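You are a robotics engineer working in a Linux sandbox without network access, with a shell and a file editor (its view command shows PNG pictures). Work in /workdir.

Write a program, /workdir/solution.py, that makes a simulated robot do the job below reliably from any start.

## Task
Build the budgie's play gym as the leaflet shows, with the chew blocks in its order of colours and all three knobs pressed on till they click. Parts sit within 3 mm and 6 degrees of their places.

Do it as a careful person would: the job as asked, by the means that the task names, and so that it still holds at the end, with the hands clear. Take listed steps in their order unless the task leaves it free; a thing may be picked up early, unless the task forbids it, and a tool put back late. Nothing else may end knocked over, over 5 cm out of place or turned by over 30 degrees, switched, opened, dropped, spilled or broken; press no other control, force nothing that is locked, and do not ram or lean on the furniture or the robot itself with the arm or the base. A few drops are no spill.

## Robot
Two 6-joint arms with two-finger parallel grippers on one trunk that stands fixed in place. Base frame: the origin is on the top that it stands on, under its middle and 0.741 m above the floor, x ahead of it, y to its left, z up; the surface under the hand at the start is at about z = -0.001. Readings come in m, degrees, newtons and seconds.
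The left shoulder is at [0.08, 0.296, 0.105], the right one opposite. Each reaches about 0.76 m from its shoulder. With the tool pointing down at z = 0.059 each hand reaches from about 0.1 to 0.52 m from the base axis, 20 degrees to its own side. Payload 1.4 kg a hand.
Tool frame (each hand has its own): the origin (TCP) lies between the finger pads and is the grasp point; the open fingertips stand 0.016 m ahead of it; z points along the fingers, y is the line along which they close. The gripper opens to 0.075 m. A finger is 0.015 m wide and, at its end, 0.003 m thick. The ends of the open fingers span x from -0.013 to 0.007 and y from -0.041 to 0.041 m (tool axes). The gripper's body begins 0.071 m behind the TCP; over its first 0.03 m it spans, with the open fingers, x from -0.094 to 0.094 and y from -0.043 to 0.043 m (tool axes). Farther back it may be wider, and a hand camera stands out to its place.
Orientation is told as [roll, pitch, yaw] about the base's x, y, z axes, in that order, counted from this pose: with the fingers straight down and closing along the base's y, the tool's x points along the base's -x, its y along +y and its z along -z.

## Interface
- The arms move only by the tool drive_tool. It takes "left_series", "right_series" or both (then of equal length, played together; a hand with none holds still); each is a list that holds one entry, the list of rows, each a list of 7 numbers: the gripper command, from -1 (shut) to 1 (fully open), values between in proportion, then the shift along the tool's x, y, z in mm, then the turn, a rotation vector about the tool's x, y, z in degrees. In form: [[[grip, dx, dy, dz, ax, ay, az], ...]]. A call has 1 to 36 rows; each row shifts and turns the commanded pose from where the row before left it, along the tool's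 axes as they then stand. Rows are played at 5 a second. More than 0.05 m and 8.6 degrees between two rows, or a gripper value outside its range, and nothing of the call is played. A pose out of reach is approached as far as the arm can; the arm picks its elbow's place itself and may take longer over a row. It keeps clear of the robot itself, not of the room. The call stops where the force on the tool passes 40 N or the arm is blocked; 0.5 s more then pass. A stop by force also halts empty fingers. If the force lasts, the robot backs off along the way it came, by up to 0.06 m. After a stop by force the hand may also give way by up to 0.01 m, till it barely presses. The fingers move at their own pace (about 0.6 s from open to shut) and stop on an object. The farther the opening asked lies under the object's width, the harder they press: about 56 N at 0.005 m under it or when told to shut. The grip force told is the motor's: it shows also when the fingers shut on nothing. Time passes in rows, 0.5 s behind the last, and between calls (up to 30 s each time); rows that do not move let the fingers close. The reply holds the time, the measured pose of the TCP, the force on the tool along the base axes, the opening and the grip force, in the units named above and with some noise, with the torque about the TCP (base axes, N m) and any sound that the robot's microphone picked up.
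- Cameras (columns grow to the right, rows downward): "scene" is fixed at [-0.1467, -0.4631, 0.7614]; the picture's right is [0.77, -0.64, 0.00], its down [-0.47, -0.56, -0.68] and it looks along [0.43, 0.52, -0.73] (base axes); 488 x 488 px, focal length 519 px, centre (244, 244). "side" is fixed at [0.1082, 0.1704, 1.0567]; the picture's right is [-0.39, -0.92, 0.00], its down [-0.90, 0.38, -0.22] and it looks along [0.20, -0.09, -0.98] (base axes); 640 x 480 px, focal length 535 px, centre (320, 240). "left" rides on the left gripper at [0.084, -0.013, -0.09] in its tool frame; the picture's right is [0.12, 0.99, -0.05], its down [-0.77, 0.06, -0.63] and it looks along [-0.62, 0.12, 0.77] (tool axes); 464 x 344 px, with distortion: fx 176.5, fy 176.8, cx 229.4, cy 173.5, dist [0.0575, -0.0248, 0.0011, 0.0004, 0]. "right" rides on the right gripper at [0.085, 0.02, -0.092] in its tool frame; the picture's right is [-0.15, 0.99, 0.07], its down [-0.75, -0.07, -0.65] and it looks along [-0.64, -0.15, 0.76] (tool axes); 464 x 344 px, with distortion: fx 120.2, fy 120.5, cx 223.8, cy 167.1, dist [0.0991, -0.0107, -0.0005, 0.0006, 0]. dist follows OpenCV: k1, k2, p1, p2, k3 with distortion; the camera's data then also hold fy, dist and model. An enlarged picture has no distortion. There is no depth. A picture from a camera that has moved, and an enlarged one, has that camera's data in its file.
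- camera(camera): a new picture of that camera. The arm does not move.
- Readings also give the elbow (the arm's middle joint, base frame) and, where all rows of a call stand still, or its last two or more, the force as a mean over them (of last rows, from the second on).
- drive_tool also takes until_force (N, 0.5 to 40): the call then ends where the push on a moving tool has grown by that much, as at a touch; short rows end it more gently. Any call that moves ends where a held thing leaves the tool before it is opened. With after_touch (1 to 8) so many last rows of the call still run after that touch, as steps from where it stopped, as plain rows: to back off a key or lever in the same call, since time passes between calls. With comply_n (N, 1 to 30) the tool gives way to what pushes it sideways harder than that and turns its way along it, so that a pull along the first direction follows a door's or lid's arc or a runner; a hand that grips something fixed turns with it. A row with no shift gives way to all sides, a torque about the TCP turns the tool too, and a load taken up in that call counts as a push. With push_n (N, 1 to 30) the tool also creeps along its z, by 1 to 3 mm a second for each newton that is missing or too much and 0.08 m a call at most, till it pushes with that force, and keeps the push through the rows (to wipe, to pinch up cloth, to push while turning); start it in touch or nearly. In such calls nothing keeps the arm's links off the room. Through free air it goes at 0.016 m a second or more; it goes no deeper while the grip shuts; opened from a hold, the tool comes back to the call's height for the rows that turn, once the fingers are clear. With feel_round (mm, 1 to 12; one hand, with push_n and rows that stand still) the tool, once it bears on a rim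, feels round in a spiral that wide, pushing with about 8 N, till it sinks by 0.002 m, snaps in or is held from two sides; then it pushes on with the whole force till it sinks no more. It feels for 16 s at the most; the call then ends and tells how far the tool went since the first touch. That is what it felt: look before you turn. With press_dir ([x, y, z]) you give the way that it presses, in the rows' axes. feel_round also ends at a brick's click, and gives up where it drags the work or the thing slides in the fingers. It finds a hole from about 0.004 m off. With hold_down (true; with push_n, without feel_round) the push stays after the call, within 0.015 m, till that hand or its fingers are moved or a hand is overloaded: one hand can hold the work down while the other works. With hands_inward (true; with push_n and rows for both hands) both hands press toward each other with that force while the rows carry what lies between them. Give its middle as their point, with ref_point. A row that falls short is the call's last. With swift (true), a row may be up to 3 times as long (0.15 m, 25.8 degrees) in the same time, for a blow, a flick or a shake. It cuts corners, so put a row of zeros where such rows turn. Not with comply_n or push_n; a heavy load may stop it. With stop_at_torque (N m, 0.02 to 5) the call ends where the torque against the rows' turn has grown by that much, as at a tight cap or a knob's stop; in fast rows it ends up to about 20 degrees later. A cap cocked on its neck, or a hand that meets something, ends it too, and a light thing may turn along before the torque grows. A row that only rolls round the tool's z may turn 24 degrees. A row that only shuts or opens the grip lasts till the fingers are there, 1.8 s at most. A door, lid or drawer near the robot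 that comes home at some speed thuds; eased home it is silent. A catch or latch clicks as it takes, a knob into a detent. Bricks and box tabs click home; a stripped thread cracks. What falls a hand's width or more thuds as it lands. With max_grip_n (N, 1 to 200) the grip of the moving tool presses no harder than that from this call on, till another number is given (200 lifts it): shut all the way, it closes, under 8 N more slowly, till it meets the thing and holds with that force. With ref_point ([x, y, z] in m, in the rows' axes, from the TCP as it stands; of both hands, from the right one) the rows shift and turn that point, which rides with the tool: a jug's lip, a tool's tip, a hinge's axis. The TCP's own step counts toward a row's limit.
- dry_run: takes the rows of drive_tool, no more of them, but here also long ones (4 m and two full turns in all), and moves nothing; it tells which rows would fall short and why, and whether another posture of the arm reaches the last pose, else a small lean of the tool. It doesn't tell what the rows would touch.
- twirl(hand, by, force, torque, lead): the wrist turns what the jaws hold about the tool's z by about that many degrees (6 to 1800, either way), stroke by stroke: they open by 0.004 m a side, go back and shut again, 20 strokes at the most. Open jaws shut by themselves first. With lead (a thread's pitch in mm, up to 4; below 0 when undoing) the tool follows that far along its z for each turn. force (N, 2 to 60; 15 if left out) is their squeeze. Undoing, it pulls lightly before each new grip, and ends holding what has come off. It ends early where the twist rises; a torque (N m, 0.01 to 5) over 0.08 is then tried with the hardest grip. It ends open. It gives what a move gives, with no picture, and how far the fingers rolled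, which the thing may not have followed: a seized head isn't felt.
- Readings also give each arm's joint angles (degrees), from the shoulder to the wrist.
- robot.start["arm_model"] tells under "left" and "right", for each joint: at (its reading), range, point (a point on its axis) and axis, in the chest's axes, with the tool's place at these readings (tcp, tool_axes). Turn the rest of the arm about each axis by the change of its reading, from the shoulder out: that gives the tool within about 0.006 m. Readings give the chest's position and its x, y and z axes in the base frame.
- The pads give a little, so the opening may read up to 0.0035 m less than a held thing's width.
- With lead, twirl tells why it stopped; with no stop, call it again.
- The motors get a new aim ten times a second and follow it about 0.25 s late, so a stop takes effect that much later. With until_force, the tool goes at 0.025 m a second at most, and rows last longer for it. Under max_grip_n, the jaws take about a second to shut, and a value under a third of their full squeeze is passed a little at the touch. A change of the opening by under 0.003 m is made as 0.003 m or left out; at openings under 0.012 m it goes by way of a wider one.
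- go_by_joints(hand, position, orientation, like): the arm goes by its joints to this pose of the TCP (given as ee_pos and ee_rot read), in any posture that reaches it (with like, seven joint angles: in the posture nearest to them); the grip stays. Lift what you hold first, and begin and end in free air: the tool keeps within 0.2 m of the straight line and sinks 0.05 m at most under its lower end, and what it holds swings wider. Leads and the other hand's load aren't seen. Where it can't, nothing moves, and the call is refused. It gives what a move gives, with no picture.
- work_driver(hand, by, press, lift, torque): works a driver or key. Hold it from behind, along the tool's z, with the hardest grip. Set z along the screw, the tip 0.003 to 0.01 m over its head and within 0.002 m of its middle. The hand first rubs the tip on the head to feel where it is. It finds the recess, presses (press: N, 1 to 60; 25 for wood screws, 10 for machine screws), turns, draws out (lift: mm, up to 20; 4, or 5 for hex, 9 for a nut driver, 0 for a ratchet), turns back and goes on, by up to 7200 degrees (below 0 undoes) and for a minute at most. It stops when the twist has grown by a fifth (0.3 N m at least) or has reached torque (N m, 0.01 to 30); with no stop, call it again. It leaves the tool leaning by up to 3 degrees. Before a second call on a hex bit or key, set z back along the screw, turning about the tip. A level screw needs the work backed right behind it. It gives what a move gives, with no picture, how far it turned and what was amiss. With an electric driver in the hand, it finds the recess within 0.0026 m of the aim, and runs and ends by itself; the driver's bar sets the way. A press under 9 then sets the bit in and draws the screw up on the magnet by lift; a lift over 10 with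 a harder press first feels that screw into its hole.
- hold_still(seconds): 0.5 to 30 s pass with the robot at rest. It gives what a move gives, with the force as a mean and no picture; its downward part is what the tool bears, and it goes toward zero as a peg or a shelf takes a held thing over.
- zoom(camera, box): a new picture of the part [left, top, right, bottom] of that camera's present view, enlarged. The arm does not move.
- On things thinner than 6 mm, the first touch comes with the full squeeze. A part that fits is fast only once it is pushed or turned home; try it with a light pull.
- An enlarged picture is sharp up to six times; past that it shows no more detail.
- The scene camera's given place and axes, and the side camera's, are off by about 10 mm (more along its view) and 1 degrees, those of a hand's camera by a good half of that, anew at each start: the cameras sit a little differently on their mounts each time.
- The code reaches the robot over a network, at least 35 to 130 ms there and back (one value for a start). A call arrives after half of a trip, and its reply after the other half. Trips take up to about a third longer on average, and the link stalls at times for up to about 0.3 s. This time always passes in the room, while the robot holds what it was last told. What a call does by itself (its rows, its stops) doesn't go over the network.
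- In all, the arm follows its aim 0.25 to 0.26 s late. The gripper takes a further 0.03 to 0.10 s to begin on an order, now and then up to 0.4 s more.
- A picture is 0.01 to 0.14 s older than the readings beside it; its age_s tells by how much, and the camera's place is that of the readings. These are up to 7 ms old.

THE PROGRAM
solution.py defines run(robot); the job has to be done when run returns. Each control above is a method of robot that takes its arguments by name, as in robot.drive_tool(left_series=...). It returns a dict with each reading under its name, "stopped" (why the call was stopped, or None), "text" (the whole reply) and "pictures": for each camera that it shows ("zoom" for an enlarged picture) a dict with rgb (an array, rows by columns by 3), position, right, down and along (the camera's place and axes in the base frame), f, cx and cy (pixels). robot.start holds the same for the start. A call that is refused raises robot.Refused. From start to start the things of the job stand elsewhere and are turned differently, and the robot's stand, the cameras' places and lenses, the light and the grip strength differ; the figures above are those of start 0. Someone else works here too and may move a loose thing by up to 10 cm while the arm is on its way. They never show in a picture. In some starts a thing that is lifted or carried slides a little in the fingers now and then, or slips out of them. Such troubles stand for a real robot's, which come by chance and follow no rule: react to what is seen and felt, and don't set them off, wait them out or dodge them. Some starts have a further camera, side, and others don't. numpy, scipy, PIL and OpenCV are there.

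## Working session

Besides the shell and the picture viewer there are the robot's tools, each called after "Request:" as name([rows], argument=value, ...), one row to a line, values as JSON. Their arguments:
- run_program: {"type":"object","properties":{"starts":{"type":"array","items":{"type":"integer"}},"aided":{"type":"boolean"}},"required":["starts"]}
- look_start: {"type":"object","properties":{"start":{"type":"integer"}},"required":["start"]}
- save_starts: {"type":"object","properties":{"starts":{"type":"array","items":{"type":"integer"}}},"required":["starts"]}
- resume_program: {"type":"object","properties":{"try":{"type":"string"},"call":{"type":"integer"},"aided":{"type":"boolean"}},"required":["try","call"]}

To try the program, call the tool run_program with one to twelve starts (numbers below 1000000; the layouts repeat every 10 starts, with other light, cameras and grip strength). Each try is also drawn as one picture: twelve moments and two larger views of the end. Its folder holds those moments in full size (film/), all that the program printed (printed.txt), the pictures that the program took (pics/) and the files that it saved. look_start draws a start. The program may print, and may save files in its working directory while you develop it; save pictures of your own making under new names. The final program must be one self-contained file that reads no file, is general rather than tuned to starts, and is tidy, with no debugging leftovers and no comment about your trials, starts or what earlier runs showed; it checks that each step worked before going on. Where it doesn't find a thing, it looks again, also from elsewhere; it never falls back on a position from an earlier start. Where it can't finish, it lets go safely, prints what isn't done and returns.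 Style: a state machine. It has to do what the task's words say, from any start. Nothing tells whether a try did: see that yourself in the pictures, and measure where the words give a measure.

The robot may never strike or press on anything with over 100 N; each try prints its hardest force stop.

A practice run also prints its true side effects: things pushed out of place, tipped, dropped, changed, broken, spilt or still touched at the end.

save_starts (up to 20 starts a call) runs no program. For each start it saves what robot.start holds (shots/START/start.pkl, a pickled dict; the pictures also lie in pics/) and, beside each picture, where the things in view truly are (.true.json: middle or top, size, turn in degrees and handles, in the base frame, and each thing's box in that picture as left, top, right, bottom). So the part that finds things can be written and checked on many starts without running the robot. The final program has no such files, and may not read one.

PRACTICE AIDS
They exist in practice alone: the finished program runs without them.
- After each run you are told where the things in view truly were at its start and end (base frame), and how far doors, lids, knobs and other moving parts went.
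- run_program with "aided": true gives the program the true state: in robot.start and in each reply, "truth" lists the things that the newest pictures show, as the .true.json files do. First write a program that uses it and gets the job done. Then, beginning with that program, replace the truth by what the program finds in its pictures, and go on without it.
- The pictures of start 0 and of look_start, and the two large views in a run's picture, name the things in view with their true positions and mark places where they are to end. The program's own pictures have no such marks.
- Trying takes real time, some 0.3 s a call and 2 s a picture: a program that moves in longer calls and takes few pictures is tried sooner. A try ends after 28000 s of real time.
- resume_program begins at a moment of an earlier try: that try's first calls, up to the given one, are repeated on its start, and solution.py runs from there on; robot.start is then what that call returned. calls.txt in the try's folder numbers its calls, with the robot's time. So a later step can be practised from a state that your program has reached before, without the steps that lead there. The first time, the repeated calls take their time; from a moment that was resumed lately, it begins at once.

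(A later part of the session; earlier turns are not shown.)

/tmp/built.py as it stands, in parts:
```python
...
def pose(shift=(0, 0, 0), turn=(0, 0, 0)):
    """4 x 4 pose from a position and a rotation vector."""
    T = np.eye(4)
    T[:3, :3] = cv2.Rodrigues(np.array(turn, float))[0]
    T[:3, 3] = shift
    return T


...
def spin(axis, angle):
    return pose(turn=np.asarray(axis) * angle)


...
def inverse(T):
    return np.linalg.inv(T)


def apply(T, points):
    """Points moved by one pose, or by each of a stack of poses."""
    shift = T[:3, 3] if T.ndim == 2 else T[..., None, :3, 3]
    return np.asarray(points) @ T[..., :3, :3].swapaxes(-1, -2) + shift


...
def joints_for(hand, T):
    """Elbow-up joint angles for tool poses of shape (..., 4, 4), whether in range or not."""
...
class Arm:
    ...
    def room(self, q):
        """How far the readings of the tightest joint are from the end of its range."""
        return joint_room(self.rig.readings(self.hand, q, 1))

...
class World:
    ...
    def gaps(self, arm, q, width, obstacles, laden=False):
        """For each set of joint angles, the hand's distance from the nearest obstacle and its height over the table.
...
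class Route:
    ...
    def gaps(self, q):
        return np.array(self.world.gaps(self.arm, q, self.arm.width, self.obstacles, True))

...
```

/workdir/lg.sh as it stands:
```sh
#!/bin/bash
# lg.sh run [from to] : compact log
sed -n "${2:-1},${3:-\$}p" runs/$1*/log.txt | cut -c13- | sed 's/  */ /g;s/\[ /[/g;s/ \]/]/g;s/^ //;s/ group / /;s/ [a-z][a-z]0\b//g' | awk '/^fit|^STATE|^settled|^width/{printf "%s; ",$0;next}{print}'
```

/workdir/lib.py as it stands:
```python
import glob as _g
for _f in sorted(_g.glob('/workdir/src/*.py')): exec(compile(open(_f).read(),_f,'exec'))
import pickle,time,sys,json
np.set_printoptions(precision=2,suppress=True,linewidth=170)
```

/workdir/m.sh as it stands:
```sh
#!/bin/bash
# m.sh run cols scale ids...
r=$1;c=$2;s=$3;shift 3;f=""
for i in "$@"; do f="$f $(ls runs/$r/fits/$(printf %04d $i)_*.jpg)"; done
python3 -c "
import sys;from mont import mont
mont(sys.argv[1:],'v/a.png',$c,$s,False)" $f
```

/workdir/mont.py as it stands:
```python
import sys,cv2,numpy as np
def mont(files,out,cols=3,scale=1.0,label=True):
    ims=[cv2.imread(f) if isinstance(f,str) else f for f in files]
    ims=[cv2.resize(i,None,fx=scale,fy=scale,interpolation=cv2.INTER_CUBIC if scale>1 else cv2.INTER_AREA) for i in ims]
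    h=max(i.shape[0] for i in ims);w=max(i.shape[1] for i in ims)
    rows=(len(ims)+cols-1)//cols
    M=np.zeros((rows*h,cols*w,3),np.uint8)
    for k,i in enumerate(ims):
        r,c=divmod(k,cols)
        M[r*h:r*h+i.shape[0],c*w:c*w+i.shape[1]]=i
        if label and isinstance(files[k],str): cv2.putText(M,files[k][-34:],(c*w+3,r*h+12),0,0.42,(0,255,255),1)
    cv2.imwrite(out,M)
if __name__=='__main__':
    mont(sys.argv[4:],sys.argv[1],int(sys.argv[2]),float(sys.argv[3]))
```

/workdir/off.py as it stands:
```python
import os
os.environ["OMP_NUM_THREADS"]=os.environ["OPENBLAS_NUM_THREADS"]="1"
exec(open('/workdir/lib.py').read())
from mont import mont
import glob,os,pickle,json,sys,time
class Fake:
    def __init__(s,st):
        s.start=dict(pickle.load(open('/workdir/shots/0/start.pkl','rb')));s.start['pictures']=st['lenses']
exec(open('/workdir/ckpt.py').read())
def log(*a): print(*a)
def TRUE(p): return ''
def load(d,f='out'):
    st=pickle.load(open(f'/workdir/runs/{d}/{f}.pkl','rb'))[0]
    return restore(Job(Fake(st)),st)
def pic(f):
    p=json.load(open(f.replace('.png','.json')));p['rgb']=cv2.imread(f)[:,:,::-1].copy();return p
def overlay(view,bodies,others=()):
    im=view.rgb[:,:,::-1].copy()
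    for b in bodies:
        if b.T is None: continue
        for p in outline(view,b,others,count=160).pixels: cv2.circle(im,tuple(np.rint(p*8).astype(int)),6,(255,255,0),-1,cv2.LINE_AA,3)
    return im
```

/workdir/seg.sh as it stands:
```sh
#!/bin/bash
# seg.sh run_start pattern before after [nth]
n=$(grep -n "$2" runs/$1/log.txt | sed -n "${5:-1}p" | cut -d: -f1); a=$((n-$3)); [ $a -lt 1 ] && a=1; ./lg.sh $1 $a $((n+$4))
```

```bash
cd /workdir && ./seg.sh 035_start166 SETBACK 6 4 | cut -c1-260; grep -h MOVED runs/035_start16*/log.txt; ls runs/035_start166/ck*; python3 d2.py 035_start166 $(ls -t runs/035_start166/ | grep ck | head -1 | cut -d. -f1)
```

```text
MOVED orange chew block [670. -484. 3.] 0 by 53
STATE SURVEY ; fit 192 identify ma91; STATE CHOOSE ck450; PLACE block left inf 
STATE SHOVE ; SETBACK the block is not where it was
STATE RECOVER ; STATE SURVEY ; fit 194 identify ma92; STATE CHOOSE ck454; 
 113  209.9 MOVED swing post [485. 461. 103.] 0 by 18
 113  209.9 MOVED swing post [470. 340. 103.] 0 by 16
 113  209.9 MOVED ladder side [422. 407.  54.] 0 by 16
 113  209.9 MOVED ladder side [371. 413.  54.] 0 by 16
 113  209.9 MOVED chew post [477. 400.  65.] 0 by 17
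 337  434.9 MOVED ladder side [352. 231.  61.] 0 by 14
 337  434.9 MOVED ladder rung [392. 205.  48.] 90 by 14
 876 1042.2 MOVED top beam [354. 115. 189.] 3 by 15
 887 1054.1 MOVED yellow swing [356. 103. 147.] 1 by 34
 133  213.1 MOVED yellow swing [ 548. -481.    8.] 86 by 15
 133  213.1 MOVED ladder rung [ 414. -547.    5.] 90 by 15
 133  213.1 MOVED orange chew block [ 546. -305.    7.] 0 by 15
 133  213.1 MOVED green chew block [ 535. -372.    7.] 0 by 14
 133  213.1 MOVED treat cup [ 406. -709.   15.] 0 by 16
 867  906.6 MOVED yellow swing [305.  68. 137.] 10 by 18
 868  908.6 MOVED yellow swing [317.  60. 136.] 1 by 31
 178  303.3 MOVED yellow swing [ 379. -319.    1.] 86 by 19
 178  303.3 MOVED ladder rung [ 293. -122.   -2.] 90 by 16
 178  303.3 MOVED ladder rung [ 287. -186.   -2.] 90 by 16
 178  303.3 MOVED orange chew block [ 240. -318.    0.] 0 by 18
 178  303.3 MOVED green chew block [ 299. -253.    0.] 0 by 16
 304  434.0 MOVED play gym board [349.  93.   7.] 0 by 14
 407  528.7 MOVED treat cup [524. 212.   9.] 0 by 69
 436  562.4 MOVED chew post [365. -22.  63.] 0 by 14
 475  600.4 MOVED treat cup [278.  12.  28.] 0 by 14
 520  637.7 MOVED blue chew block [366. -22.  47.] 0 by 15
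 567  679.4 MOVED orange chew block [366. -23.  66.] 0 by 15
 622  726.3 MOVED green chew block [365. -22.  85.] 0 by 16
 629  734.3 MOVED pink chew block [490.  62.   0.] 0 by 14
 659  758.8 MOVED pink chew block [366. -22. 104.] 0 by 16
 805  901.3 MOVED swing post [401.  50. 103.] 0 by 14
 937 1023.2 MOVED top beam [422. 122. 188.] 0 by 16
 992 1085.4 MOVED yellow swing [413. 124. 144.] 4 by 35
1016 1124.4 MOVED ladder side [361. 150.  54.] 0 by 14
1016 1124.4 MOVED ladder rung [331. 158.  67.] 90 by 15
 114  199.1 MOVED swing post [590. 502.  96.] 0 by 21
 114  199.1 MOVED swing post [564. 448.  96.] 0 by 19
 114  199.1 MOVED top beam [519. 202.   0.] 0 by 14
 114  199.1 MOVED ladder side [514. 472.  48.] 0 by 19
 114  199.1 MOVED ladder side [469. 493.  48.] 0 by 19
 114  199.1 MOVED chew post [538. 394.  58.] 0 by 18
 211  337.8 MOVED ladder side [380. 233.  54.] 0 by 15
 130  215.3 MOVED swing post [544. 472.  87.] 0 by 14
 133  218.4 MOVED swing post [531. 360.  87.] 0 by 16
 133  218.4 MOVED ladder side [486. 422.  41.] 0 by 15
 133  218.4 MOVED ladder side [439. 427.  41.] 0 by 14
 133  218.4 MOVED chew post [538. 416.  51.] 0 by 16
 940 1064.5 MOVED top beam [257.  56. 166.] 4 by 14
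 948 1072.0 MOVED yellow swing [267.  13.  15.] 66 by 141
1305 1463.5 MOVED yellow swing [ 564. -206.   -1.] 87 by 17
1351 1517.2 MOVED yellow swing [255.  42. 127.] 2 by 15
 141  240.5 MOVED yellow swing [ 462. -593.    4.] 86 by 23
 141  240.5 MOVED ladder rung [ 257. -405.    1.] 90 by 17
 141  240.5 MOVED ladder rung [ 340. -456.    1.] 90 by 18
 141  240.5 MOVED ladder rung [ 355. -489.    1.] 90 by 19
 141  240.5 MOVED orange chew block [ 647. -497.    3.] 0 by 22
 141  240.5 MOVED pink chew block [ 434. -428.    3.] 0 by 20
 141  240.5 MOVED treat cup [ 246. -522.   11.] 0 by 19
 215  321.9 MOVED play gym board [ 334. -186.    9.] 0 by 14
 404  505.5 MOVED chew post [ 369. -293.   64.] 0 by 16
 438  535.3 MOVED treat cup [ 280. -274.   30.] 0 by 15
 446  547.3 MOVED orange chew block [ 670. -484.    3.] 0 by 53
 508  669.3 MOVED blue chew block [ 51. -67.   7.] 0 by 43
 925 1116.3 MOVED yellow swing [ 391. -320.    9.] 85 by 15
 987 1195.4 MOVED yellow swing [405. 122. 142.] 3 by 18
 838  908.9 MOVED yellow swing [438. 157. 140.] 1 by 29
 182  279.8 MOVED swing post [432. 190.  98.] 0 by 14
 182  279.8 MOVED green chew block [ 154. -582.    4.] 0 by 1000
 182  279.8 MOVED pink chew block [ 394. -605.    4.] 0 by 1000
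 182  279.8 MOVED treat cup [ 139. -453.   12.] 0 by 1000
 895 1302.8 MOVED swing post [461.  72.  99.] 1 by 15
1075 1598.9 MOVED swing post [ 394. -217.   97.] 41 by 62
runs/035_start166/ck140.pkl
runs/035_start166/ck157.pkl
runs/035_start166/ck214.pkl
runs/035_start166/ck232.pkl
runs/035_start166/ck269.pkl
runs/035_start166/ck304.pkl
runs/035_start166/ck342.pkl
runs/035_start166/ck371.pkl
runs/035_start166/ck408.pkl
runs/035_start166/ck442.pkl
runs/035_start166/ck450.pkl
runs/035_start166/ck454.pkl
runs/035_start166/ck458.pkl
runs/035_start166/ck462.pkl
runs/035_start166/ck466.pkl
runs/035_start166/ck470.pkl
runs/035_start166/ck474.pkl
runs/035_start166/ck478.pkl
runs/035_start166/ck482.pkl
block
block orange [ 654.12 -498.86    4.75] [-0.27 -0.07 22.04]
  pick left best inf feasible grips []
  pick right best inf feasible grips []
     g8 s0 tilt45 room-6(j2) q[-25.  69.  30.  47. -31. -37.] table4 Bswing15 Bleaflet30 ball 89 at [ 502. -546.   17.]
     g7 s0 tilt38 room-6(j2) q[-23.  76.  14.  62. -26. -39.] table4 Bleaflet16 Bswing21 ball 25 at [ 629. -470.   -4.]
     g6 s0 tilt30 room-6(j2) q[-22.  75.  14.  68. -20. -40.] table-3 Bleaflet2 Bswing23 ball 25 at [ 605. -461.  -11.]
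     g5 s0 tilt20 room-6(j2) q[-20.  75.  14.  76. -13. -40.] table-12 Bleaflet-8 Bswing34 ball 25 at [ 573. -453.  -19.]
  put left best inf feasible grips []
     g4 s0 tilt10 room-6(j2) q[-64.  73.  14.  85.   5.  33.] Bladder side-18 Brung-16 Bboard-15 ball 19 at [ 324. -157.   70.]
     g13 s0 tilt75 room32(j2) q[-54.  56.  67. -13.  41.  14.] Bboard-29 table-14 Brung-4 ball 89 at [ 356. -149.    6.]
  put right best 0.2 feasible grips [ 0  1  7  8 10 11]
```

```bash
cd /workdir && python3 d2.py 035_start166 ck450 12 | head -16; python3 d2.py 035_start166 ck442 3 | head -6;  grep PLACE runs/035_start166/log.txt | sed -n 7,9p; grep PLACE runs/031_start156/log.txt | head -12; cat src/d_rig.py; grep -n "HAND_BALLS" -B14 -A6 src/b_shapes.py
```

```text
block
block orange [ 655.35 -500.07    3.16] [ -0.59   0.22 112.  ]
  pick left best inf feasible grips []
  pick right best inf feasible grips []
     g8 s6 tilt45 room-6(j2) q[-25.  69.  29.  47. -31. -37.] table2 Bswing14 Bleaflet31 ball 89 at [ 503. -547.   15.]
     g7 s6 tilt38 room-6(j2) q[-23.  76.  14.  61. -26. -39.] table2 Bleaflet17 Bswing21 ball 25 at [ 631. -471.   -5.]
     g6 s6 tilt30 room-6(j2) q[-22.  75.  14.  68. -20. -40.] table-5 Bleaflet3 Bswing21 ball 25 at [ 606. -463.  -12.]
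     g5 s6 tilt20 room-6(j2) q[-20.  75.  14.  75. -13. -40.] table-13 Bleaflet-7 Bswing33 ball 25 at [ 574. -454.  -21.]
     g5 s4 tilt21 room-6(j2) q[-17.  75.  14.  78.  16.  49.] table-14 Bleaflet6 read35 ball 60 at [ 557. -484.  -22.]
     g6 s4 tilt31 room-6(j2) q[-15.  75.  14.  71.  24.  49.] Bleaflet-15 table-7 Bchew post34 ball 89 at [ 561. -342.   41.]
     g11 s6 tilt53 room29(j2) q[-26.  59.  53.  26. -36. -34.] table-20 Bswing-1 read35 ball 89 at [ 504. -547.   -8.]
     g4 s4 tilt11 room-6(j2) q[-19.  76.  14.  83.   8.  48.] table-20 Bleaflet10 read35 ball 60 at [ 532. -471.  -28.]
     g4 s6 tilt10 room-6(j2) q[-18.  76.  14.  82.  -6. -39.] table-21 Bleaflet-15 read35 ball 25 at [ 542. -447.  -28.]
     g2 s0 tilt12 room-7(j5) q[ -13.   76.   14.   83.    9. -125.] Bleaflet-24 table-6 Bchew post24 ball 98 at [ 637. -424.  189.]
     g3 s4 tilt1 room-6(j2) q[-21.  77.  14.  89.   0.  47.] table-25 Bleaflet10 read35 ball 60 at [ 507. -456.  -33.]
     g3 s6 tilt1 room-6(j2) q[-16.  77.  14.  89.   0. -38.] table-26 Bleaflet-15 Bchew post33 ball 25 at [ 510. -441.  -33.]
block
block orange [ 630.16 -511.7     5.38] [-0.13 -0.18 20.41]
  pick left best inf feasible grips []
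  pick right best inf feasible grips []
     g8 s0 tilt45 room21(j2) q[-27.  60.  47.  39. -31. -37.] Bswing-2 table4 read35 ball 89 at [ 477. -554.   17.]
     g7 s0 tilt38 room-6(j2) q[-25.  75.  14.  62. -26. -39.] table9 Bswing11 read35 ball 25 at [ 621. -489.    1.]
 342  446.6 PLACE rung right 1.0 
 371  473.5 PLACE chew post right 2.0 
 408  508.3 PLACE cup right 1.5 
 109  184.9 PLACE ladder side left 5.8 stopover
 128  222.5 PLACE ladder side right 0.8 
 175  281.9 PLACE ladder side left 6.0 stopover


# ---------------------------------------------------------------- calibration

FIXED_CAMERAS = ("scene", "side")
ARM_ERRORS = np.r_[spread(3, 0.4), spread(1.5, 0.3), np.full(6, 2 * DEG), np.array([0.1, 0.1, 0.1, 1, 1.5, 1]) * DEG,
                   np.array([0.1, 0.1, 0.1, 0.3, 0.5, 0.3]) * DEG]


class Rig:
    """The errors of the arms' readings and of the cameras' places, the table's height and the kit's size,
    as far as sightings of the board tell them."""

    SPREADS = {"left": ARM_ERRORS, "right": ARM_ERRORS, "scene": spread([10, 10, 20], 1), "side": spread([10, 10, 20], 1),
               "stand": [DEG, DEG], "scale": [0.05], "board": [1, 1, 0.008, 10]}

    def __init__(self):
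        self.known = {name: np.zeros(len(values)) for name, values in self.SPREADS.items()}
        self.sightings = {}

    @property
    def scale(self):
        return 1 + self.known["scale"][0]

    @property
    def table(self):
        return self.known["board"][2] - 0.003

    @property
    def board(self):
        x, y, _, yaw = self.known["board"]
        return pose((x, y, self.table), yaw * Z)

    def true_pose(self, camera, told):
        """Where a tool is, given its joints' readings, or a fixed camera, given its stated pose."""
        errors = self.known[camera].reshape(-1, 6)
        if camera in FIXED_CAMERAS:
            return told @ pose(*errors.reshape(2, 3))
        foot, tool, zero, bend, play = errors
        load = weight_torques(camera, told)
        joints = told + zero + bend * load + play * np.tanh(load / 0.03)
        stand = pose(foot[:3], foot[3:] + np.r_[self.known["stand"], 0])
        return stand @ tool_pose(camera, joints) @ pose(tool[:3], tool[3:])

    def readings(self, hand, q, rounds=3):
        """What the joints read when they truly stand at q."""
        told = q
        for _ in range(rounds):
            told = told + wrap(q - joints_for(hand, self.true_pose(hand, told)))
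        return told

    def add(self, camera, told, frame, board, covariance, scale, eye):
        """Notes that a board of that scale lay at `board` as seen from the tool or fixed camera at `frame`,
        whose lens sits at `eye`, and fits all errors anew."""
        if not self.sightings:
            self.known["board"] = np.r_[board[:2, 3], 0, np.arctan2(board[1, 0], board[0, 0])]
        seen = inverse(frame) @ board
        weight = inverse(np.linalg.cholesky(covariance + leeway(0.5, 0.12) ** 2))
        self.sightings.setdefault(camera, []).append((told, seen, weight, scale, eye))
        self.solve()

    def solve(self):
        spreads = np.concatenate(list(self.SPREADS.values()))
        cuts = np.cumsum([len(values) for values in self.SPREADS.values()])[:-1]
        stacks = {camera: [np.array(column) for column in zip(*rows)] for camera, rows in self.sightings.items()}

        def misses(x):
            self.known = dict(zip(self.SPREADS, np.split(x * spreads, cuts)))
            parts = [x]
            for camera, (told, seen, weight, scale, eye) in stacks.items():
                seen = seen.copy()
                seen[:, :3, 3] = eye + (seen[:, :3, 3] - eye) * (self.scale / scale)[:, None]
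                miss = twist(seen @ inverse(self.board) @ self.true_pose(camera, told))
                miss = np.einsum("nij,nj->ni", weight, miss)
                parts.append((miss / (1 + (miss ** 2).sum(1, keepdims=True) / 25) ** 0.3).ravel())
            return np.concatenate(parts)

        start = np.concatenate(list(self.known.values())) / spreads
        misses(least_squares(misses, start, x_scale="jac", max_nfev=4).x)
229-def hand_balls():
230-    """Balls that fill the gripper, as rows of x, y, z, radius and the share of the opening that adds to y."""
231-    balls = [(x, y, -70, 14, 0) for x in (-4, -30, -58, -85) for y in (-30, 0, 30)]
232-    balls += [(-44, 0, -105, 34, 0), (-44, 0, -135, 34, 0), (-86, 0, -96, 17, 0)] + [(x, 0, x / 5 - 120, 10, 0) for x in (0, 20, 40, 60)]
233-    for side in (1, -1):
234-        balls += [(x, 15 * side, -58, 14, side / 2) for x in (-5, -31, -58, -85)]
235-        for z in (14.3, 9, 3, -4, -12, -21, -32, -44):
236-            back, front, inner, outer = (np.interp(-z, -FINGER[:, 0], FINGER[:, k]) for k in range(1, 5))
237-            r = (outer - inner) / 2
238-            xs = np.linspace(back + 1.3 * r, front - r, 1 + int((front - back) / max(5.5, 2.6 * r)))
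239-            balls += [(x, side * (inner + r), z, r, side / 2) for x in xs]
240-    return np.array(balls) * [MM, MM, MM, MM, 1]
241-
242-
243:HAND_BALLS = hand_balls()
```

```bash
cd /workdir && python3 - <<'E'
from off import *
for d,c in(('035_start161','ck132'),('035_start161','ck182'),('031_start151','ck242')):
    job=load(d,c);w=job.world
    print(d,'ball',w.ball.middle*1e3,'rack',w.rack.middle*1e3,'ball in rack',apply(inverse(w.rack.T),w.ball.middle)*1e3)
E
grep -n "ba[0-9]" runs/035_start161/log.txt | head; ls runs/035_start161/film | head -20
```

```text
035_start161 ball [267.68 110.07 115.6 ] rack [402.84  65.2   12.66] ball in rack [ 77.04 117.32 114.33]
035_start161 ball [267.68 110.07 115.6 ] rack [401.58  68.24  12.36] ball in rack [ 73.55 116.48 115.23]
031_start151 ball [178.11 206.74  41.63] rack [402.51  61.73  13.12] ball in rack [194.31 181.08  39.38]
00_0s.png
01_16s.png
02_36s.png
03_65s.png
04_84s.png
05_104s.png
06_141s.png
07_174s.png
08_213s.png
09_257s.png
10_307s.png
11_360s.png
```

```bash
cd /workdir && sed -n 55,280p src/h_eyes.py
```

```text
    def sighting_poses(self, arm, points, normal=Z, count=1500):
        """Free postures of an arm, and how well its camera would see each point of a surface from each."""
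        low, high = np.array([[-100, -45, 55, 30, -35, -80], [100, 45, 150, 84, 35, 80]]) * DEG
        q = CHANCE.uniform(low, high, (8 * count, 6))
        T = tool_pose(arm.hand, q)
        q = q[(T[:, 2, 2] < -0.7) & (T[:, 2, 3] > 0.09) & (T[:, 2, 3] < 0.32) & (T[:, 0, 3] > 0.03) & (np.abs(T[:, 1, 3]) < 0.5)][:count]
        cameras = tool_pose(arm.hand, q) @ arm.mount
        seen = apply(inverse(cameras), points)
        shown = (np.abs(self.raw_pixels(arm.hand, seen) - 0.5) < 0.44).all(-1) & (seen[..., 1] < 0.02 * seen[..., 2])
        sight = shown * np.minimum(0.36 / norm(seen), 1) ** 2 * np.clip(unit(cameras[:, None, :3, 3] - points) @ normal / 0.65, 0, 1) ** 2
        useful = np.argsort(-sight.sum(1))[:count // 2]
        gaps, heights = self.world.gaps(arm, q[useful], arm.width, self.world.surroundings(arm), True)
        free = useful[(gaps > 0.035) & (heights > 0.08)]
        return q[free], sight[free]

    def face(self, points, weights=None, normal=Z):
        """Takes a hand's camera to where it sees most of the points, and returns that camera."""
        weights, offers = np.ones(len(points)) if weights is None else weights, []
        for arm in [arm for arm in self.arms.values() if not arm.held]:
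            postures, sight = self.sighting_poses(arm, points, normal)
            ease = 1 / (1 + 0.3 * norm((postures - arm.q) * JOINT_REACH))
            for i in np.argsort(-sight @ weights * ease)[:60:5]:
                eye = (tool_pose(arm.hand, postures[i]) @ arm.mount)[:3, 3]
                hidden = hidden_by(self.world.standing() + FIXTURES, eye, points + 0.01 * unit(eye - points))
                offers.append((sight[i] * ~hidden @ weights * ease[i], arm, postures[i]))
        if not offers:
            raise Setback("no hand's camera can get a view")
        _, arm, q = max(offers, key=lambda offer: offer[0])
        self.world.go(arm, q)
        return arm.hand

    def spots(self, view, thing, on_board):
        """Places where the picture shows a patch of the thing's colour and size that nothing known accounts for."""
        mask, eye, board = view.mask(thing.colour or "wood").copy(), view.T[:3, 3], self.world.board
        rows, columns = mask.nonzero()
        height = apply(thing.kind.rests[0], thing.kind.anchor)[2]
        ground = view.on_level(np.c_[columns, rows], self.rig.table + min(height, 0.02))
        known = self.world.standing([thing] if thing.colour in ("wood", "rack", None) else [thing, board])
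        taken = ~within_reach(ground) | (ground[:, 0] < (0.3 if thing is self.world.leaflet else -1))
        taken[~taken] = hidden_by(known + view.blockers, eye, ground[~taken], extra=5 * MM)
        mask[rows[taken], columns[taken]] = 0
        _, _, stats, middles = cv2.connectedComponentsWithStats(cv2.morphologyEx(mask, cv2.MORPH_CLOSE, np.ones((3, 3), np.uint8)))
        areas, places = stats[1:, cv2.CC_STAT_AREA], view.on_level(middles[1:], self.rig.table + height)
        sizes = np.log(areas * (apply(inverse(view.T), places)[:, 2] / view.f) ** 2 * (unit(places - eye) @ view.T[:3, 2]) / thing.kind.patch)
        likely = (sizes > -1.9) & (sizes < 1.3) & (areas > 8) & (unit(eye - places)[:, 2] > STEEP * (thing in self.world.parts))
        for i in [i for i in np.argsort(np.abs(sizes)) if likely[i]][:6]:
            raised = view.on_level(middles[1 + i], self.rig.table + board.shape.high[2] + height) - height * Z
            if on_board and board.shape.distance(apply(inverse(board.T), raised)) < 4 * MM:
                yield raised
            yield places[i] - height * Z

    def proof_needed(self, thing, others):
        """The share of its outline that a thing must show to count as found at its pose."""
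        twins = [other for other in others if (other.name, other.colour) == (thing.name, thing.colour)]
        if any(norm(twin.middle - thing.middle) < 0.016 for twin in twins) or thing in self.world.parts and clearance(thing.middle, others) < 0:
            return 1
        misses = sum(norm(point - thing.middle) < 0.03 for point in thing.missed_at)
        return FOUND_BY_NAME.get(thing.name, FOUND + 0.07 * min(misses, 2))

    def identify(self, camera, thing, spot, rests):
        """Fits the thing in every turn near a spot. It stays in the best, if that is good enough."""
        view = self.snap(camera, spot, norm(thing.kind.mark.points - thing.kind.anchor).max() + 0.03)
        ray, unsure = unit(spot - view.T[:3, 3]), 1 if self.rig.sightings else 8
        yaws = [-0.5, -0.25, 0, 0.25, 0.5] if thing is self.world.leaflet else np.arange(12) * 30 * DEG
        others, best = self.world.standing(), (-1, None)
        mark = Body("mark", thing.kind.mark, UPRIGHT, thing.colour or "wood")
        for rest in rests:
            level = inverse(rest) @ pose(apply(rest, thing.kind.anchor))
            sway = (unsure ** 0.5 / 2,) * 2
            wide, close = leeway(np.r_[1, 1, 0] * (2 + 130 * mark.shape.radius), (*sway, 11), level), leeway(3, (*sway, 3), level)
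            turned = [pose(spot, yaw * Z) @ rest for yaw in yaws]
            for starts in (turned[:6], turned[-6:], None):
                if starts is None:
                    middle = apply(best[1], thing.shape.middle)
                    starts = [pose(middle, np.pi * Z) @ shifted(best[1], -middle)]
                search([(view, mark)], mark, starts, wide / (1 if len(starts) > 1 else 3), others, depth=3 * unsure * MM * ray)
                close[:3, 2] = 4 * unsure * MM * ray @ mark.T[:3, :3]
                share = Fit([(view, mark)], [Link(mark, close)], others).share(mark) * min(outline(view, mark, others).shown / 0.65, 1)
                best = max(best, (share, mark.T), key=lambda entry: entry[0])
                if best[0] > 0.85:
                    break
        thing.T = best[1]
        if best[0] <= self.proof_needed(thing, others):
            thing.T = None
        if thing.T is not None and thing is self.world.rack:
            self.take_in_rack(self.snap(camera, [thing.middle, thing.middle + 0.1 * Z], 0.14))
        elif thing.T is not None and thing is self.world.leaflet:
            self.take_in_leaflet(self.snap(camera, thing.box))
        self.world.put(thing, thing.T)
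        return thing.T is not None

    def take_in_leaflet(self, view):
        """Finds the sheet's size, and makes sure that it stands where one of its pictures was found."""
        leaflet, others, eye, best = self.world.leaflet, self.world.standing(), view.T[:3, 3], (0.6, None, 1.0)
        found, room = levelled(leaflet.T, self.rig.table), leeway((2, 2, 1), (0.3, 0.3, 3), pose(leaflet.kind.anchor))
        ray = apply(leaflet.T, leaflet.kind.anchor) - eye
        for size in np.arange(0.9, 1.11, 0.02) if -unit(ray) @ (found @ PAGE)[:3, 2] > 0.35 else ():
            leaflet.shape, anchor = Shape(leaflet_pieces(), size), apply(found, size * leaflet.kind.anchor)
            on_ray = eye + ray * (anchor[2] - eye[2]) / ray[2]
            search([(view, leaflet)], leaflet, [shifted(found, on_ray - anchor)], room, others, 200)
            share = Fit([(view, leaflet)], [Link(leaflet, 2 * room)], others, (0.2, 0.1, 0)).share(leaflet)
            best = max(best, (share, leaflet.T, size), key=lambda entry: entry[0])
        _, leaflet.T, self.page_size = best
        leaflet.shape = Shape(leaflet_pieces(), self.page_size)

    def read_step(self, places):
        """How well each pair of colours, lower by upper, matches the four blocks printed in one step of the leaflet."""
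        leaflet, (u, v) = self.world.leaflet, np.rint(np.mean(places, (0, 1))) - 45
        page = apply(leaflet.T, apply(PAGE, corners(u + np.arange(91), v + np.arange(91), [0])) * self.page_size * MM).reshape(91, 91, 3)
        view = self.snap(self.face(page[15::30, 15::30].reshape(-1, 3), normal=(leaflet.T @ PAGE)[:3, 2]), page[::90, ::90])
        masks = np.array([cv2.blur(sample(view.mask(colour), view.project(page)).astype(float), (9, 9)) for colour in BLOCK_COLOURS])
        lower, upper = (np.prod([masks[:, i - 20:i + 21, j - 20:j + 21] + 0.05 for i, j in np.rint(np.subtract(pair, (u, v))).astype(int)], 0)
                        for pair in places)
        return (lower[:, None] * upper).max((2, 3)) ** 0.25

    def read_order(self):
        """The blocks' colours from the bottom up."""
        orders, scores = np.array(list(itertools.permutations(range(4)))), 0
        for _ in range(5):
            first, second = (self.read_step(places) for places in PRINTED_BLOCKS)
            scores += first[orders[:, 0], orders[:, 1]] + second[orders[:, 2], orders[:, 3]]
            log('READ',np.sort(first.ravel())[-2:],np.sort(second.ravel())[-2:],np.sort(scores)[-2:])
            if np.diff(np.sort(scores))[-1] > 0.18:
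                return [BLOCK_COLOURS[i] for i in orders[scores.argmax()]]
        raise Setback("the leaflet's order of colours could not be read")

    def scan(self, camera, wanted, thorough=False):
        """Looks for the wanted things in one camera's present view, and returns that view."""
        view, absent = self.snap(camera), set()
        for thing in wanted:
            if thing.T is None and (thing.name, thing.colour) not in absent:
                spots = self.spots(view, thing, thorough and thing in self.world.parts)
                if not any(self.identify(camera, thing, spot, thing.kind.rests[:None if thorough else 1]) for spot in spots):
                    absent.add((thing.name, thing.colour))
        return view

    def find(self, wanted, near=None, thorough=False, looks=12):
        """Looks with the fixed cameras, then with the hands' from ever new places, till all wanted things are found."""
        grid = corners(np.arange(0, 0.75, 0.05), np.arange(-0.8, 0.7, 0.05), [self.rig.table + 0.02])
        grid = grid[within_reach(grid)]
        hope = np.exp(-norm(grid - 0.3 * X) / 0.5) + (0 if near is None else 20 * np.exp(-norm(grid - near) / 0.1))
        fixed = [camera for camera in self.fixed if camera in self.rig.sightings or not self.rig.sightings]
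        for look in range(-len(fixed), looks):
            if all(thing.T is not None for thing in wanted):
                break
            view = self.scan(fixed[look] if look < 0 else self.face(grid, hope), [*wanted, self.world.ball], thorough or look > 5)
            seen = view.inside(view.project(grid), 15) & ~hidden_by(view.blockers + self.world.standing(), view.T[:3, 3], grid, extra=0.015)
            hope[seen] *= np.interp(unit(view.T[:3, 3] - grid[seen])[:, 2], (STEEP - 0.05, STEEP + 0.15), (0.9, 0.1))
        return all(thing.T is not None for thing in wanted)

    def take_in_rack(self, view):
        """Finds which way round the rack stands and, the first time, which post is in which of its holes."""
        world, rack = self.world, self.world.rack
        loads = [{part: part.seat.mean for part in world.riders(rack)}]
        if not self.rack_known:
            sides, tall, short = world.named("ladder side"), world.named("swing post"), world.named("chew post")
            seats = [pose(np.multiply(place, world.scale * MM)) for place in RACK_SLOTS + RACK_HOLES]
            loads = [dict(zip(sides + tall[:hole] + short + tall[hole:], seats)) for hole in range(3)]
        best = (FOUND, None, {})
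        for rack.T, load in itertools.product(rack.T @ turns(Z, 4), loads):
            for part, seat in load.items():
                part.T = rack.T @ seat
            links = [Link(rack, leeway(4, (0.5, 0.5, 2)))] + [Link(part, leeway((0.8, 0.8, 0.3), 0.4), rack) for part in load]
            fit = Fit([(view, body) for body in (rack, *load)], links, world.standing(), (1.5, 0.5, 0))
            shares = [fit.share(body) for body in (rack, *load)]
            best = max(best, (0.7 * np.mean(shares) + 0.3 * min(shares), rack.T, load), key=lambda entry: entry[0])
        for part in loads[0]:
            part.T = None
        for part, seat in best[2].items():
            part.base, part.seat, self.rack_known = rack, Link(part, leeway((1.5, 1.5, 0.5), 1), rack, seat), True
        world.put(rack, best[1])

    def choose_rest(self, arm):
        """Picks the resting posture in which an arm hides least of the gym from the fixed cameras."""
        board, q = self.world.board, np.array([posture(arm.hand, *rest) for rest in RESTS])
        points = apply(board.T, corners((-0.1, 0, 0.1), (-0.07, 0, 0.07), (0.03, 0.12)))
        hidden = [np.mean([hidden_by(arm.bodies(rest), self.fixed_pose(camera)[:3, 3], points) for camera in self.fixed]) for rest in q]
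        cramped = self.world.gaps(arm, q, WIDE_OPEN, self.world.obstacles())[0] < 0.035
        self.world.rest[arm.hand] = q[np.argmin(hidden + 2 * cramped + 0.01 * np.arange(len(q)))]

    def calibrate_mount(self, arm):
        """Finds where the camera sits on the hand from how it sees the fingers."""
        camera, pairs = Frame(arm.told_mount), []
        for opening in (0.016, 0.04, WIDE_OPEN):
            arm.grip(opening)
            reach = arm.width / 2 + 0.025
            view = self.snap(arm.hand, apply(arm.T, corners((-0.03, 0.015), (-reach, reach), (-0.035, 0.03))))
            view.frame, view.mount, view.blockers = camera, UPRIGHT, arm.gripper(UPRIGHT)
            pairs += [(view, finger) for finger in view.blockers[:2]]
        search(pairs, camera, [camera.T], leeway(6, 0))
        fit = Fit(pairs, [Link(camera, leeway(30, 0.5), mean=arm.told_mount)], stages=(0.06, 0.03, 0.015, 0.005, 0))
        good = np.mean([fit.share(finger) for _, finger in pairs]) > FOUND
        arm.mount = camera.T if good else arm.mount
        return good

    def sight_board(self, camera):
        """Measures the board from where a camera now is, for the calibration."""
        board, arm = self.world.board, self.arms.get(camera)
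        expected, view = board.T, self.snap(camera, board.box, 0.02 if camera in self.rig.sightings else 0.06)
        swings = [UPRIGHT, *(pose(turn=T[:3, 0] * 5 * DEG) for T in turns(Z, 6) if arm and camera not in self.rig.sightings)]
        starts = view.T @ np.array(swings) @ inverse(view.mount)
        search([(view, board)], view.frame, starts, leeway((8, 8, 14), (1.7, 1.7, 3) if arm else 1.2, view.mount), self.world.standing(), 1000)
        if arm:
            view.blockers += arm.gripper(view.frame.T)
        fit = Fit([(view, board)], [Link(board, leeway(30, 10))], self.world.standing(), (0.2, 0.1, 0.05, 0.02, 0))
        good = fit.share(board) > FOUND_BY_NAME["board"] and fit.doubt(board, board.shape.middle) < (2 if arm else 4) * MM
        if good:
            told = arm.reading if arm else camera_pose(self.lenses[camera])
            self.rig.add(camera, told, view.frame.T, board.T, fit.covariance, self.world.scale, view.mount[:3, 3])
        board.T = expected
        for thing in self.world.standing() if good else ():
            thing.T = self.rig.board @ inverse(expected) @ thing.T

    def calibrate_arm(self, arm, count):
        """Sights the board from postures that differ as much as they can."""
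        board = self.world.board
        postures, sight = self.sighting_poses(arm, (board.box[1::2] + board.middle) / 2, count=3000)
        postures = postures[np.argsort(-sight.sum(1))[:max(len(postures) // 3, 20)]]
        visited = [told for told, *_ in self.rig.sightings.get(arm.hand, [])] + [arm.q]
        chosen = []
        for _ in range(count):
            chosen.append(postures[norm(postures[:, None] - np.array(visited + chosen)).min(1).argmax()])
        while chosen:
            self.world.go(arm, chosen.pop(norm((np.array(chosen) - arm.q) * JOINT_REACH).argmin()))
            self.sight_board(arm.hand)
```

```bash
cd /workdir && python3 - <<'E'
from off import *
for n in range(160,170):
    d='035_start%d'%n
    c=sorted(glob.glob('runs/%s/ck*'%d),key=os.path.getmtime)[0].split('/')[-1][:-4]
    w=load(d,c).world
    print(n,None if w.ball.T is None else (w.ball.middle*1e3-[0,0,w.rig.table*1e3]).round(),(w.leaflet.middle*1e3).round(),[p.name for p in w.parts if p.T is None])
job=load('035_start166','ck450');w=job.world;arm=job.arms['right']
print(len(HAND_BALLS),HAND_BALLS[[25,60,89 if len(HAND_BALLS)>89 else 0]]*1e3)
for roll in(0,45,90):
  for lean in (20,30,40,45,50,55,60,70):
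    best=None
    for r in np.arange(.5,.75,.005):
        T=pose(ARM_BASE['right']*[1,1,0],-19*DEG*Z)@pose((r,0,w.rig.table+.008),(180-lean)*DEG*Y)@spin(Z,roll*DEG)@pose(-.016*Z)
        q=joints_for('right',T[None])
        if arm.room(q)[0]>3*DEG: best=(r,w.gaps(arm,q,.008,[])[1][0]*1e3)
    print(roll,lean,np.round(best,3),end=' | ')
  print()
E
```

```text
160 [199. 474.  24.] [620. 110. 132.] []
161 [268. 110. 116.] [ 660. -163.  133.] []
162 [457. 565. 110.] [615.  11. 125.] []
163 [602. 524. -55.] [608. -34. 122.] []
164 None [637. 158. 127.] []
165 [269. 492.  70.] [636. 109. 123.] []
166 [484. 227.  18.] [ 627. -204.  131.] []
167 [429. 507.  53.] [622.  32. 129.] []
168 [444. 562.  75.] [637.  99. 131.] []
169 [291. 261.  29.] [ 612. -149.  121.] ['red knob', 'block', 'block', 'cup']
89 [[   5.3    1.6   14.3    1.7  500. ]
 [   5.3   -1.6   14.3    1.7 -500. ]
 [  -4.   -30.   -70.    14.     0. ]]
0 20 [0.56 6.09] | 0 30 [0.6  5.12] | 0 40 [0.65 4.2 ] | 0 45 [ 0.67 -0.69] | 0 50 [  0.69 -15.04] | 0 55 [  0.71 -29.38] | 0 60 [  0.73 -43.61] | 0 70 [  0.74 -71.27] | 
45 20 [0.57 5.26] | 45 30 [0.61 3.92] | 45 40 [0.66 2.65] | 45 45 [0.68 2.05] | 45 50 [0.7  1.49] | 45 55 [0.72 0.96] | 45 60 [ 0.73 -8.43] | 45 70 [  0.74 -33.1 ] | 
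90 20 [0.6  5.99] | 90 30 [0.65 4.98] | 90 40 [0.69 4.01] | 90 45 [0.7  3.55] | 90 50 [0.72 3.11] | 90 55 [0.74 2.69] | 90 60 [0.74 2.3 ] | 90 70 [ 0.74 -4.78] | 
```

```bash
cd /workdir && ./seg.sh 035_start164 SETBACK 22 70 | cut -c1-300
```

```text
fit 45 identify ma93; fit 49 identify ma90; fit 56 identify ma96; fit 58 identify ma86; fit 59 identify ma93; STATE CHOOSE ck113; PLACE ladder side left 1.7 
STATE PICK ; MOVED swing post [590. 502. 96.] 0 by 21
MOVED swing post [564. 448. 96.] 0 by 19
MOVED top beam [519. 202. 0.] 0 by 14
MOVED ladder side [514. 472. 48.] 0 by 19
MOVED ladder side [469. 493. 48.] 0 by 19
MOVED chew post [538. 394. 58.] 0 by 18
fit 60 ra95 si76 si81 po87 po85; moved [1.73 -0.48 0.19 -0.13 -0. -0.09]
fit 61 ra93 si71 si74 po86 po84; moved [-1.28 2.8 -0.06 -0.21 -0.09 0.18]
settled [0. -2.28 0.21 -0.05 0.11 0.49]; width 9.5 of 9.8; STOPPED stopped in row 6 (left hand): the held thing left the tool; the commanded pose is now the measured one
HALT [] [28.01 41.7 52.15 69.37 -10.89 -34.58] [27.33 40.73 52.39 69.12 -11.63 -35.05]
SETBACK the ladder side is not where it was
STATE RECOVER ; anchor False [0.04 0.02 -0.01 0.01 -0.02 -0.06]
STATE SURVEY ; fit 62 identify ma90; STATE CHOOSE ck155; PLACE ladder side left 6.0 
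STATE PICK ; fit 63 ra68 si77 po89 po88 po88; moved [1.29 -0.89 0.49 0.06 0.18 -0.33]
fit 64 ra66 si75 po85 po87 po88; moved [0.13 1.4 -0.82 0.2 -0.07 -0.16]
settled [2.99 -0.07 1.15 -0.21 0.45 0.3]; width 9.5 of 9.8; fit 65 hold si47; fit 66 hold si79; fit 67 hold si80; fit 68 hold si79; hold True [-3.96 0.02 -1.26 0.23 0.82 -0.21]
STATE FIT ; fit 69 hold si71; fit 70 hold si78; fit 71 hold si79; fit 72 hold si78; hold True [1.01 -0.05 -1.14 -0.18 -6.15 0.17]
fit 73 hold si77; fit 74 hold si77; fit 75 hold si77; fit 76 hold si77; hold True [-0.03 0.01 -0.03 -0. -0.01 0.]
fit 77 bo96 si81; seen [-0.96 1.99 29.86 0.14 0.61 0.19] T[-0. -0. -1.] 1
fit 78 bo96 si80; seen [-0.68 1.21 15.72 -0.16 -0.61 0.12] T[-1. -1. -1.] 1
miss 2.12
fit 79 bo89 si83; seen [1.41 0.09 14.74 -0.1 -1.31 0.16] T[-0. -0. -1.] 1
miss 0.78
fit 80 bo92 si82; seen [2.25 -0.63 17.92 -0.11 -1.2 0.08] T[0. -1. -1.] 1
miss 0.88
fit 81 bo91 si81; seen [1.96 -0.34 17.95 0.19 -1.17 0.06] T[0. -1. -1.] 1
miss 0.51
entered [-0.66 -0.08 -5.05 0.57 1.04 0.17]
down [0.99 1.03 1.36 0.2 -0.38 0.04]
pushed [0.92 1. 0.98 0.03 -0.49 0.02]
fit 82 bo96 si77; seen [-0.26 -0.13 0.69 0.09 -0.51 -0.11] T[0. -1. -1.] 1
fit 83 bo96 si78; sits 0.78 [0.03 -0.18 0.1 0.07 -0.02 0.01] T[-0. -0. -0.] 0
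STATE CHOOSE ck210; STATE SURVEY ; MOVED ladder side [380. 233. 54.] 0 by 15
SETBACK no ladder side is to be found
STATE RECOVER ; STATE SURVEY ; SETBACK no ladder side is to be found
STATE RECOVER ; STATE SURVEY ; SETBACK no ladder side is to be found
STATE RECOVER ; STATE SURVEY ; SETBACK no ladder side is to be found
STATE RECOVER ; STATE SURVEY ; SETBACK no ladder side is to be found
STATE RECOVER ; STATE SURVEY ; SETBACK no ladder side is to be found
STATE RECOVER ; 
```

```bash
cd /workdir && for f in $(grep -l "left the tool" runs/0[23]*/log.txt); do echo $f; grep -B7 -A5 "left the tool" $f | grep -v " fit \| moved\|anchor" | cut -c1-130; done | head -80; grep -h -i "slip\|slid\|someone" runs/035*/printed.txt | head
```

```text
runs/025_start140/log.txt
 690  821.0 STATE SET_DOWN 
 692  832.7 JUMP chew post [208. 103.  69.] -> [476.  51.  14.] 90 [array([213., 391., 300.]), array([ 215., -391.,  302.])]
 692  832.7 JUMP orange chew block [447. -70.   9.] -> [480.  66.  15.] 90 [array([213., 391., 300.]), array([ 215., -391.,  302.]
 692  832.7 JUMP blue chew block [ 345. -116.    9.] -> [475.  48.  15.] 90 [array([213., 391., 300.]), array([ 215., -391.,  302.
 692  832.7 JUMP green chew block [208. 103.  91.] -> [470.  30.  15.] 90 [array([213., 391., 300.]), array([ 215., -391.,  302.])
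 692  832.7 JUMP pink chew block [ 502. -142.    9.] -> [466.  12.  15.] 90 [array([213., 391., 300.]), array([ 215., -391.,  302.
 692  832.7 STOPPED stopped in row 18 (left hand): the held thing left the tool; the commanded pose is now the measured one
 692  832.7 SETBACK the purple knob is not where it was
 692  832.7 STATE RECOVER 
 694  835.1 STATE SURVEY 
runs/025_start148/log.txt
 653  804.4 STATE SET_DOWN 
 655  825.5 JUMP chew post [385.  25.  66.] -> [376. 237.  63.] 80 [array([217., 390., 302.]), array([ 214., -392.,  297.])]
 655  825.5 JUMP orange chew block [385.  26.  51.] -> [391. 238.  60.] 80 [array([217., 390., 302.]), array([ 214., -392.,  297.]
 655  825.5 JUMP blue chew block [189. 179.  39.] -> [373. 237.  63.] 79 [array([217., 390., 302.]), array([ 214., -392.,  297.])]
 655  825.5 JUMP green chew block [385.  26.  86.] -> [356. 236.  67.] 80 [array([217., 390., 302.]), array([ 214., -392.,  297.])
 655  825.5 JUMP pink chew block [384.  26. 103.] -> [339. 235.  70.] 80 [array([217., 390., 302.]), array([ 214., -392.,  297.])]
 655  825.5 STOPPED stopped in row 27 (right hand): the held thing left the tool; the commanded pose is now the measured one
 655  825.5 SETBACK the purple knob is not where it was
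 655  825.5 STATE RECOVER 
 659  830.4 STATE SURVEY 
runs/027_start140/log.txt
 739  857.1   width 10.6 of 12.2
 741  858.9   hold [-0.3  -0.2   1.22 -0.59 -2.64  0.31]
 741  858.9 STATE FIT 
 742  862.2 STOPPED stopped in row 6 (left hand): the held thing left the tool; the commanded pose is now the measured one
 742  862.2 SETBACK the beam is not where it was
 742  862.2 STATE RECOVER 
 743  863.5 MOVED top beam [292. 310.   6.] 0 by 1000
 744  864.7 STATE SURVEY 
runs/031_start155/log.txt
 846  959.7   width 11.8 of 13.3
 848  961.5   hold [-0.25 -0.01  0.09  0.07 -0.31  0.12]
 848  961.5 STATE FIT 
 849  965.2 STOPPED stopped in row 7 (left hand): the held thing left the tool; the commanded pose is now the measured one
 849  965.2 HALT [] [-14.67  -2.44 124.56  40.05  39.18 -17.21] [-41.18  30.12  55.73  65.99  -9.8  -55.55]
 849  965.2 SETBACK the swing is not where it was
 849  965.2 STATE RECOVER 
 850  966.0 MOVED yellow swing [429. -79.   0.] 86 by 1000
runs/035_start164/log.txt
 114  199.1 MOVED chew post [538. 394.  58.] 0 by 18
 123  210.3   settled [ 0.   -2.28  0.21 -0.05  0.11  0.49]
 124  211.3   width 9.5 of 9.8
 125  213.6 STOPPED stopped in row 6 (left hand): the held thing left the tool; the commanded pose is now the measured one
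 125  213.6 HALT [] [ 28.01  41.7   52.15  69.37 -10.89 -34.58] [ 27.33  40.73  52.39  69.12 -11.63 -35.05]
 125  213.6 SETBACK the ladder side is not where it was
 125  213.6 STATE RECOVER 
 128  216.8 STATE SURVEY 
```

```bash
cd /workdir && grep -n "STATE\|SETBACK\|PLACE" runs/035_start169/log.txt | sed -n 42,125p | awk '{printf "%s %s %s %s %s %s %s| ",$2,$4,$5,$6,$7,$8,$9}' | sed 's/STATE //g;s/  */ /g'; echo; ./seg.sh 035_start169 "SETBACK the board" 16 16 | cut -c1-330
```

```text
498 FIT | 518 CHOOSE ck518 | 518 PLACE block right 3.2 | 518 PICK | 526 FIT | 556 CHOOSE ck556 | 556 PLACE block right 3.2 | 556 PICK | 565 FIT | 600 CHOOSE ck600 | 600 SURVEY | 631 SETBACK no block is to be| 631 RECOVER | 633 SURVEY | 660 SETBACK no block is to be| 660 RECOVER | 662 SURVEY | 694 SETBACK no block is to be| 694 RECOVER | 696 SURVEY | 727 SETBACK no block is to be| 727 RECOVER | 729 SURVEY | 762 CHOOSE ck762 | 762 PLACE block right 5.1 | 762 PICK | 772 FIT | 772 SETBACK the block sits badly in| 772 RECOVER | 775 SURVEY | 803 FIT | 803 SETBACK the block sits badly in| 803 RECOVER | 806 SET_DOWN | 809 SETBACK the block sits badly in| 809 RECOVER | 812 SURVEY | 814 FIT | 845 CHOOSE ck845 | 845 PLACE purple knob right 4.0 | 845 PICK | 852 FIT | 887 CHOOSE ck887 | 887 PLACE swing post right 2.0 | 887 PICK | 897 FIT | 901 SETBACK the board is not where| 901 RECOVER | 917 SURVEY | 918 FIT | 922 SETBACK the board is not where| 922 RECOVER | 938 SURVEY | 939 FIT | 943 SETBACK the board is not where| 943 RECOVER | 959 SURVEY | 960 FIT | 964 SETBACK the board is not where| 964 RECOVER | 980 SURVEY | 981 FIT | 985 SETBACK the board is not where| 985 RECOVER | 1471.4 SURVEY | 1477.1 FIT | 1480.5 the board is not where it| 1480.5 RECOVER | 1505.0 SURVEY | 1513.2 FIT | 1516.4 the board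 is not where it| 1516.4 RECOVER | 1545.8 SURVEY | 1551.2 FIT | 1554.6 the board is not where it| 1554.6 RECOVER | 1578.8 SURVEY | 1584.5 FIT | 1587.8 the board is not where it| 1587.8 GIVE_UP | 
STATE CHOOSE ck887; PLACE swing post right 2.0 
STATE PICK ; fit 555 ra88 po89 po86; moved [-1.89 -0.2 -0.45 -0.3 -0.24 -0.14]
fit 556 ra81 po86 po87; moved [1.28 -0.6 0.65 0.1 -0.13 -0.06]
settled [0.55 -0.7 0.09 0.13 0.2 0.1]; MOVED swing post [461. 72. 99.] 1 by 15
width 17.0 of 18.3; fit 557 hold po83; hold True [0.17 -0.04 -0.2 0.34 0.39 -0.58]
STATE FIT ; fit 558 hold po82; hold True [-0.1 -0.03 0.25 -0.02 0.14 0.03]
fit 559 po91; SETBACK the board is not where it was
STATE RECOVER ; fit 560 bo94 si72 si71 ru80 ru65 ru70 bl80 bl70 bl75 bl79 cu88 kn80; fit 561 bo93 bl87 bl72 bl86 bl83 cu92 kn94; fit 562 bo95 bl90 bl72 bl85 bl84 cu84 kn93; fit 563 bo92 si68 si67 ru74 ru67 bl89 bl73 bl81 bl88 cu96 kn92; STATE SURVEY ; STATE FIT ; fit 564 hold po80; hold True [-0.2 0.02 -0.11 -0.16 0.06 0.28]
fit 565 po90; SETBACK the board is not where it was
STATE RECOVER ; fit 566 bo92 si60 si63 ru70 ru50 ru68 bl79 bl68 bl76 bl83 cu89 kn92; fit 567 bo89 si71 si75 ru84 ru66 ru82 bl82 bl73 bl83 bl89 cu96 kn92; fit 568 bo91 si69 si76 ru81 ru30 ru48 bl76 bl67 bl79 bl88 cu96 kn92; fit 569 bo92 si69 si59 ru79 ru56 ru71 bl80 bl62 bl74 bl86 cu95 kn91; 
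```

```bash
cd /workdir && ./m.sh 035_start169 3 1 559 565; ls runs/035_start169/fits/0559*; tail -12 runs/035_start169/log.txt | cut -c1-200
```

```text
runs/035_start169/fits/0559_0.jpg
runs/035_start169/fits/0559_1.jpg
1064 1578.8   fit 611 group bo91 si66 si71 ru84 ru68 ru78 bl92 bl73 bl82 bl93 po0 cu91 kn91
1064 1578.8 STATE SURVEY 
1065 1584.5 STATE FIT 
1067 1587.8   fit 612 hold po78
1067 1587.8   fit 613 hold po77
1067 1587.8   fit 614 hold po79
1067 1587.8   fit 615 hold po79
1067 1587.8   hold True [ 0.27  0.02  0.15 -0.02 -0.24  0.03]
1069 1587.8   fit 616 group bo0 si0 si0 ru0 ru0 ru0 bl0 bl0 bl0 bl0 po0 cu0 kn0 po90
1069 1587.8 SETBACK the board is not where it was
1069 1587.8 STATE GIVE_UP 
1075 1598.9 MOVED swing post [ 394. -217.   97.] 41 by 62
```

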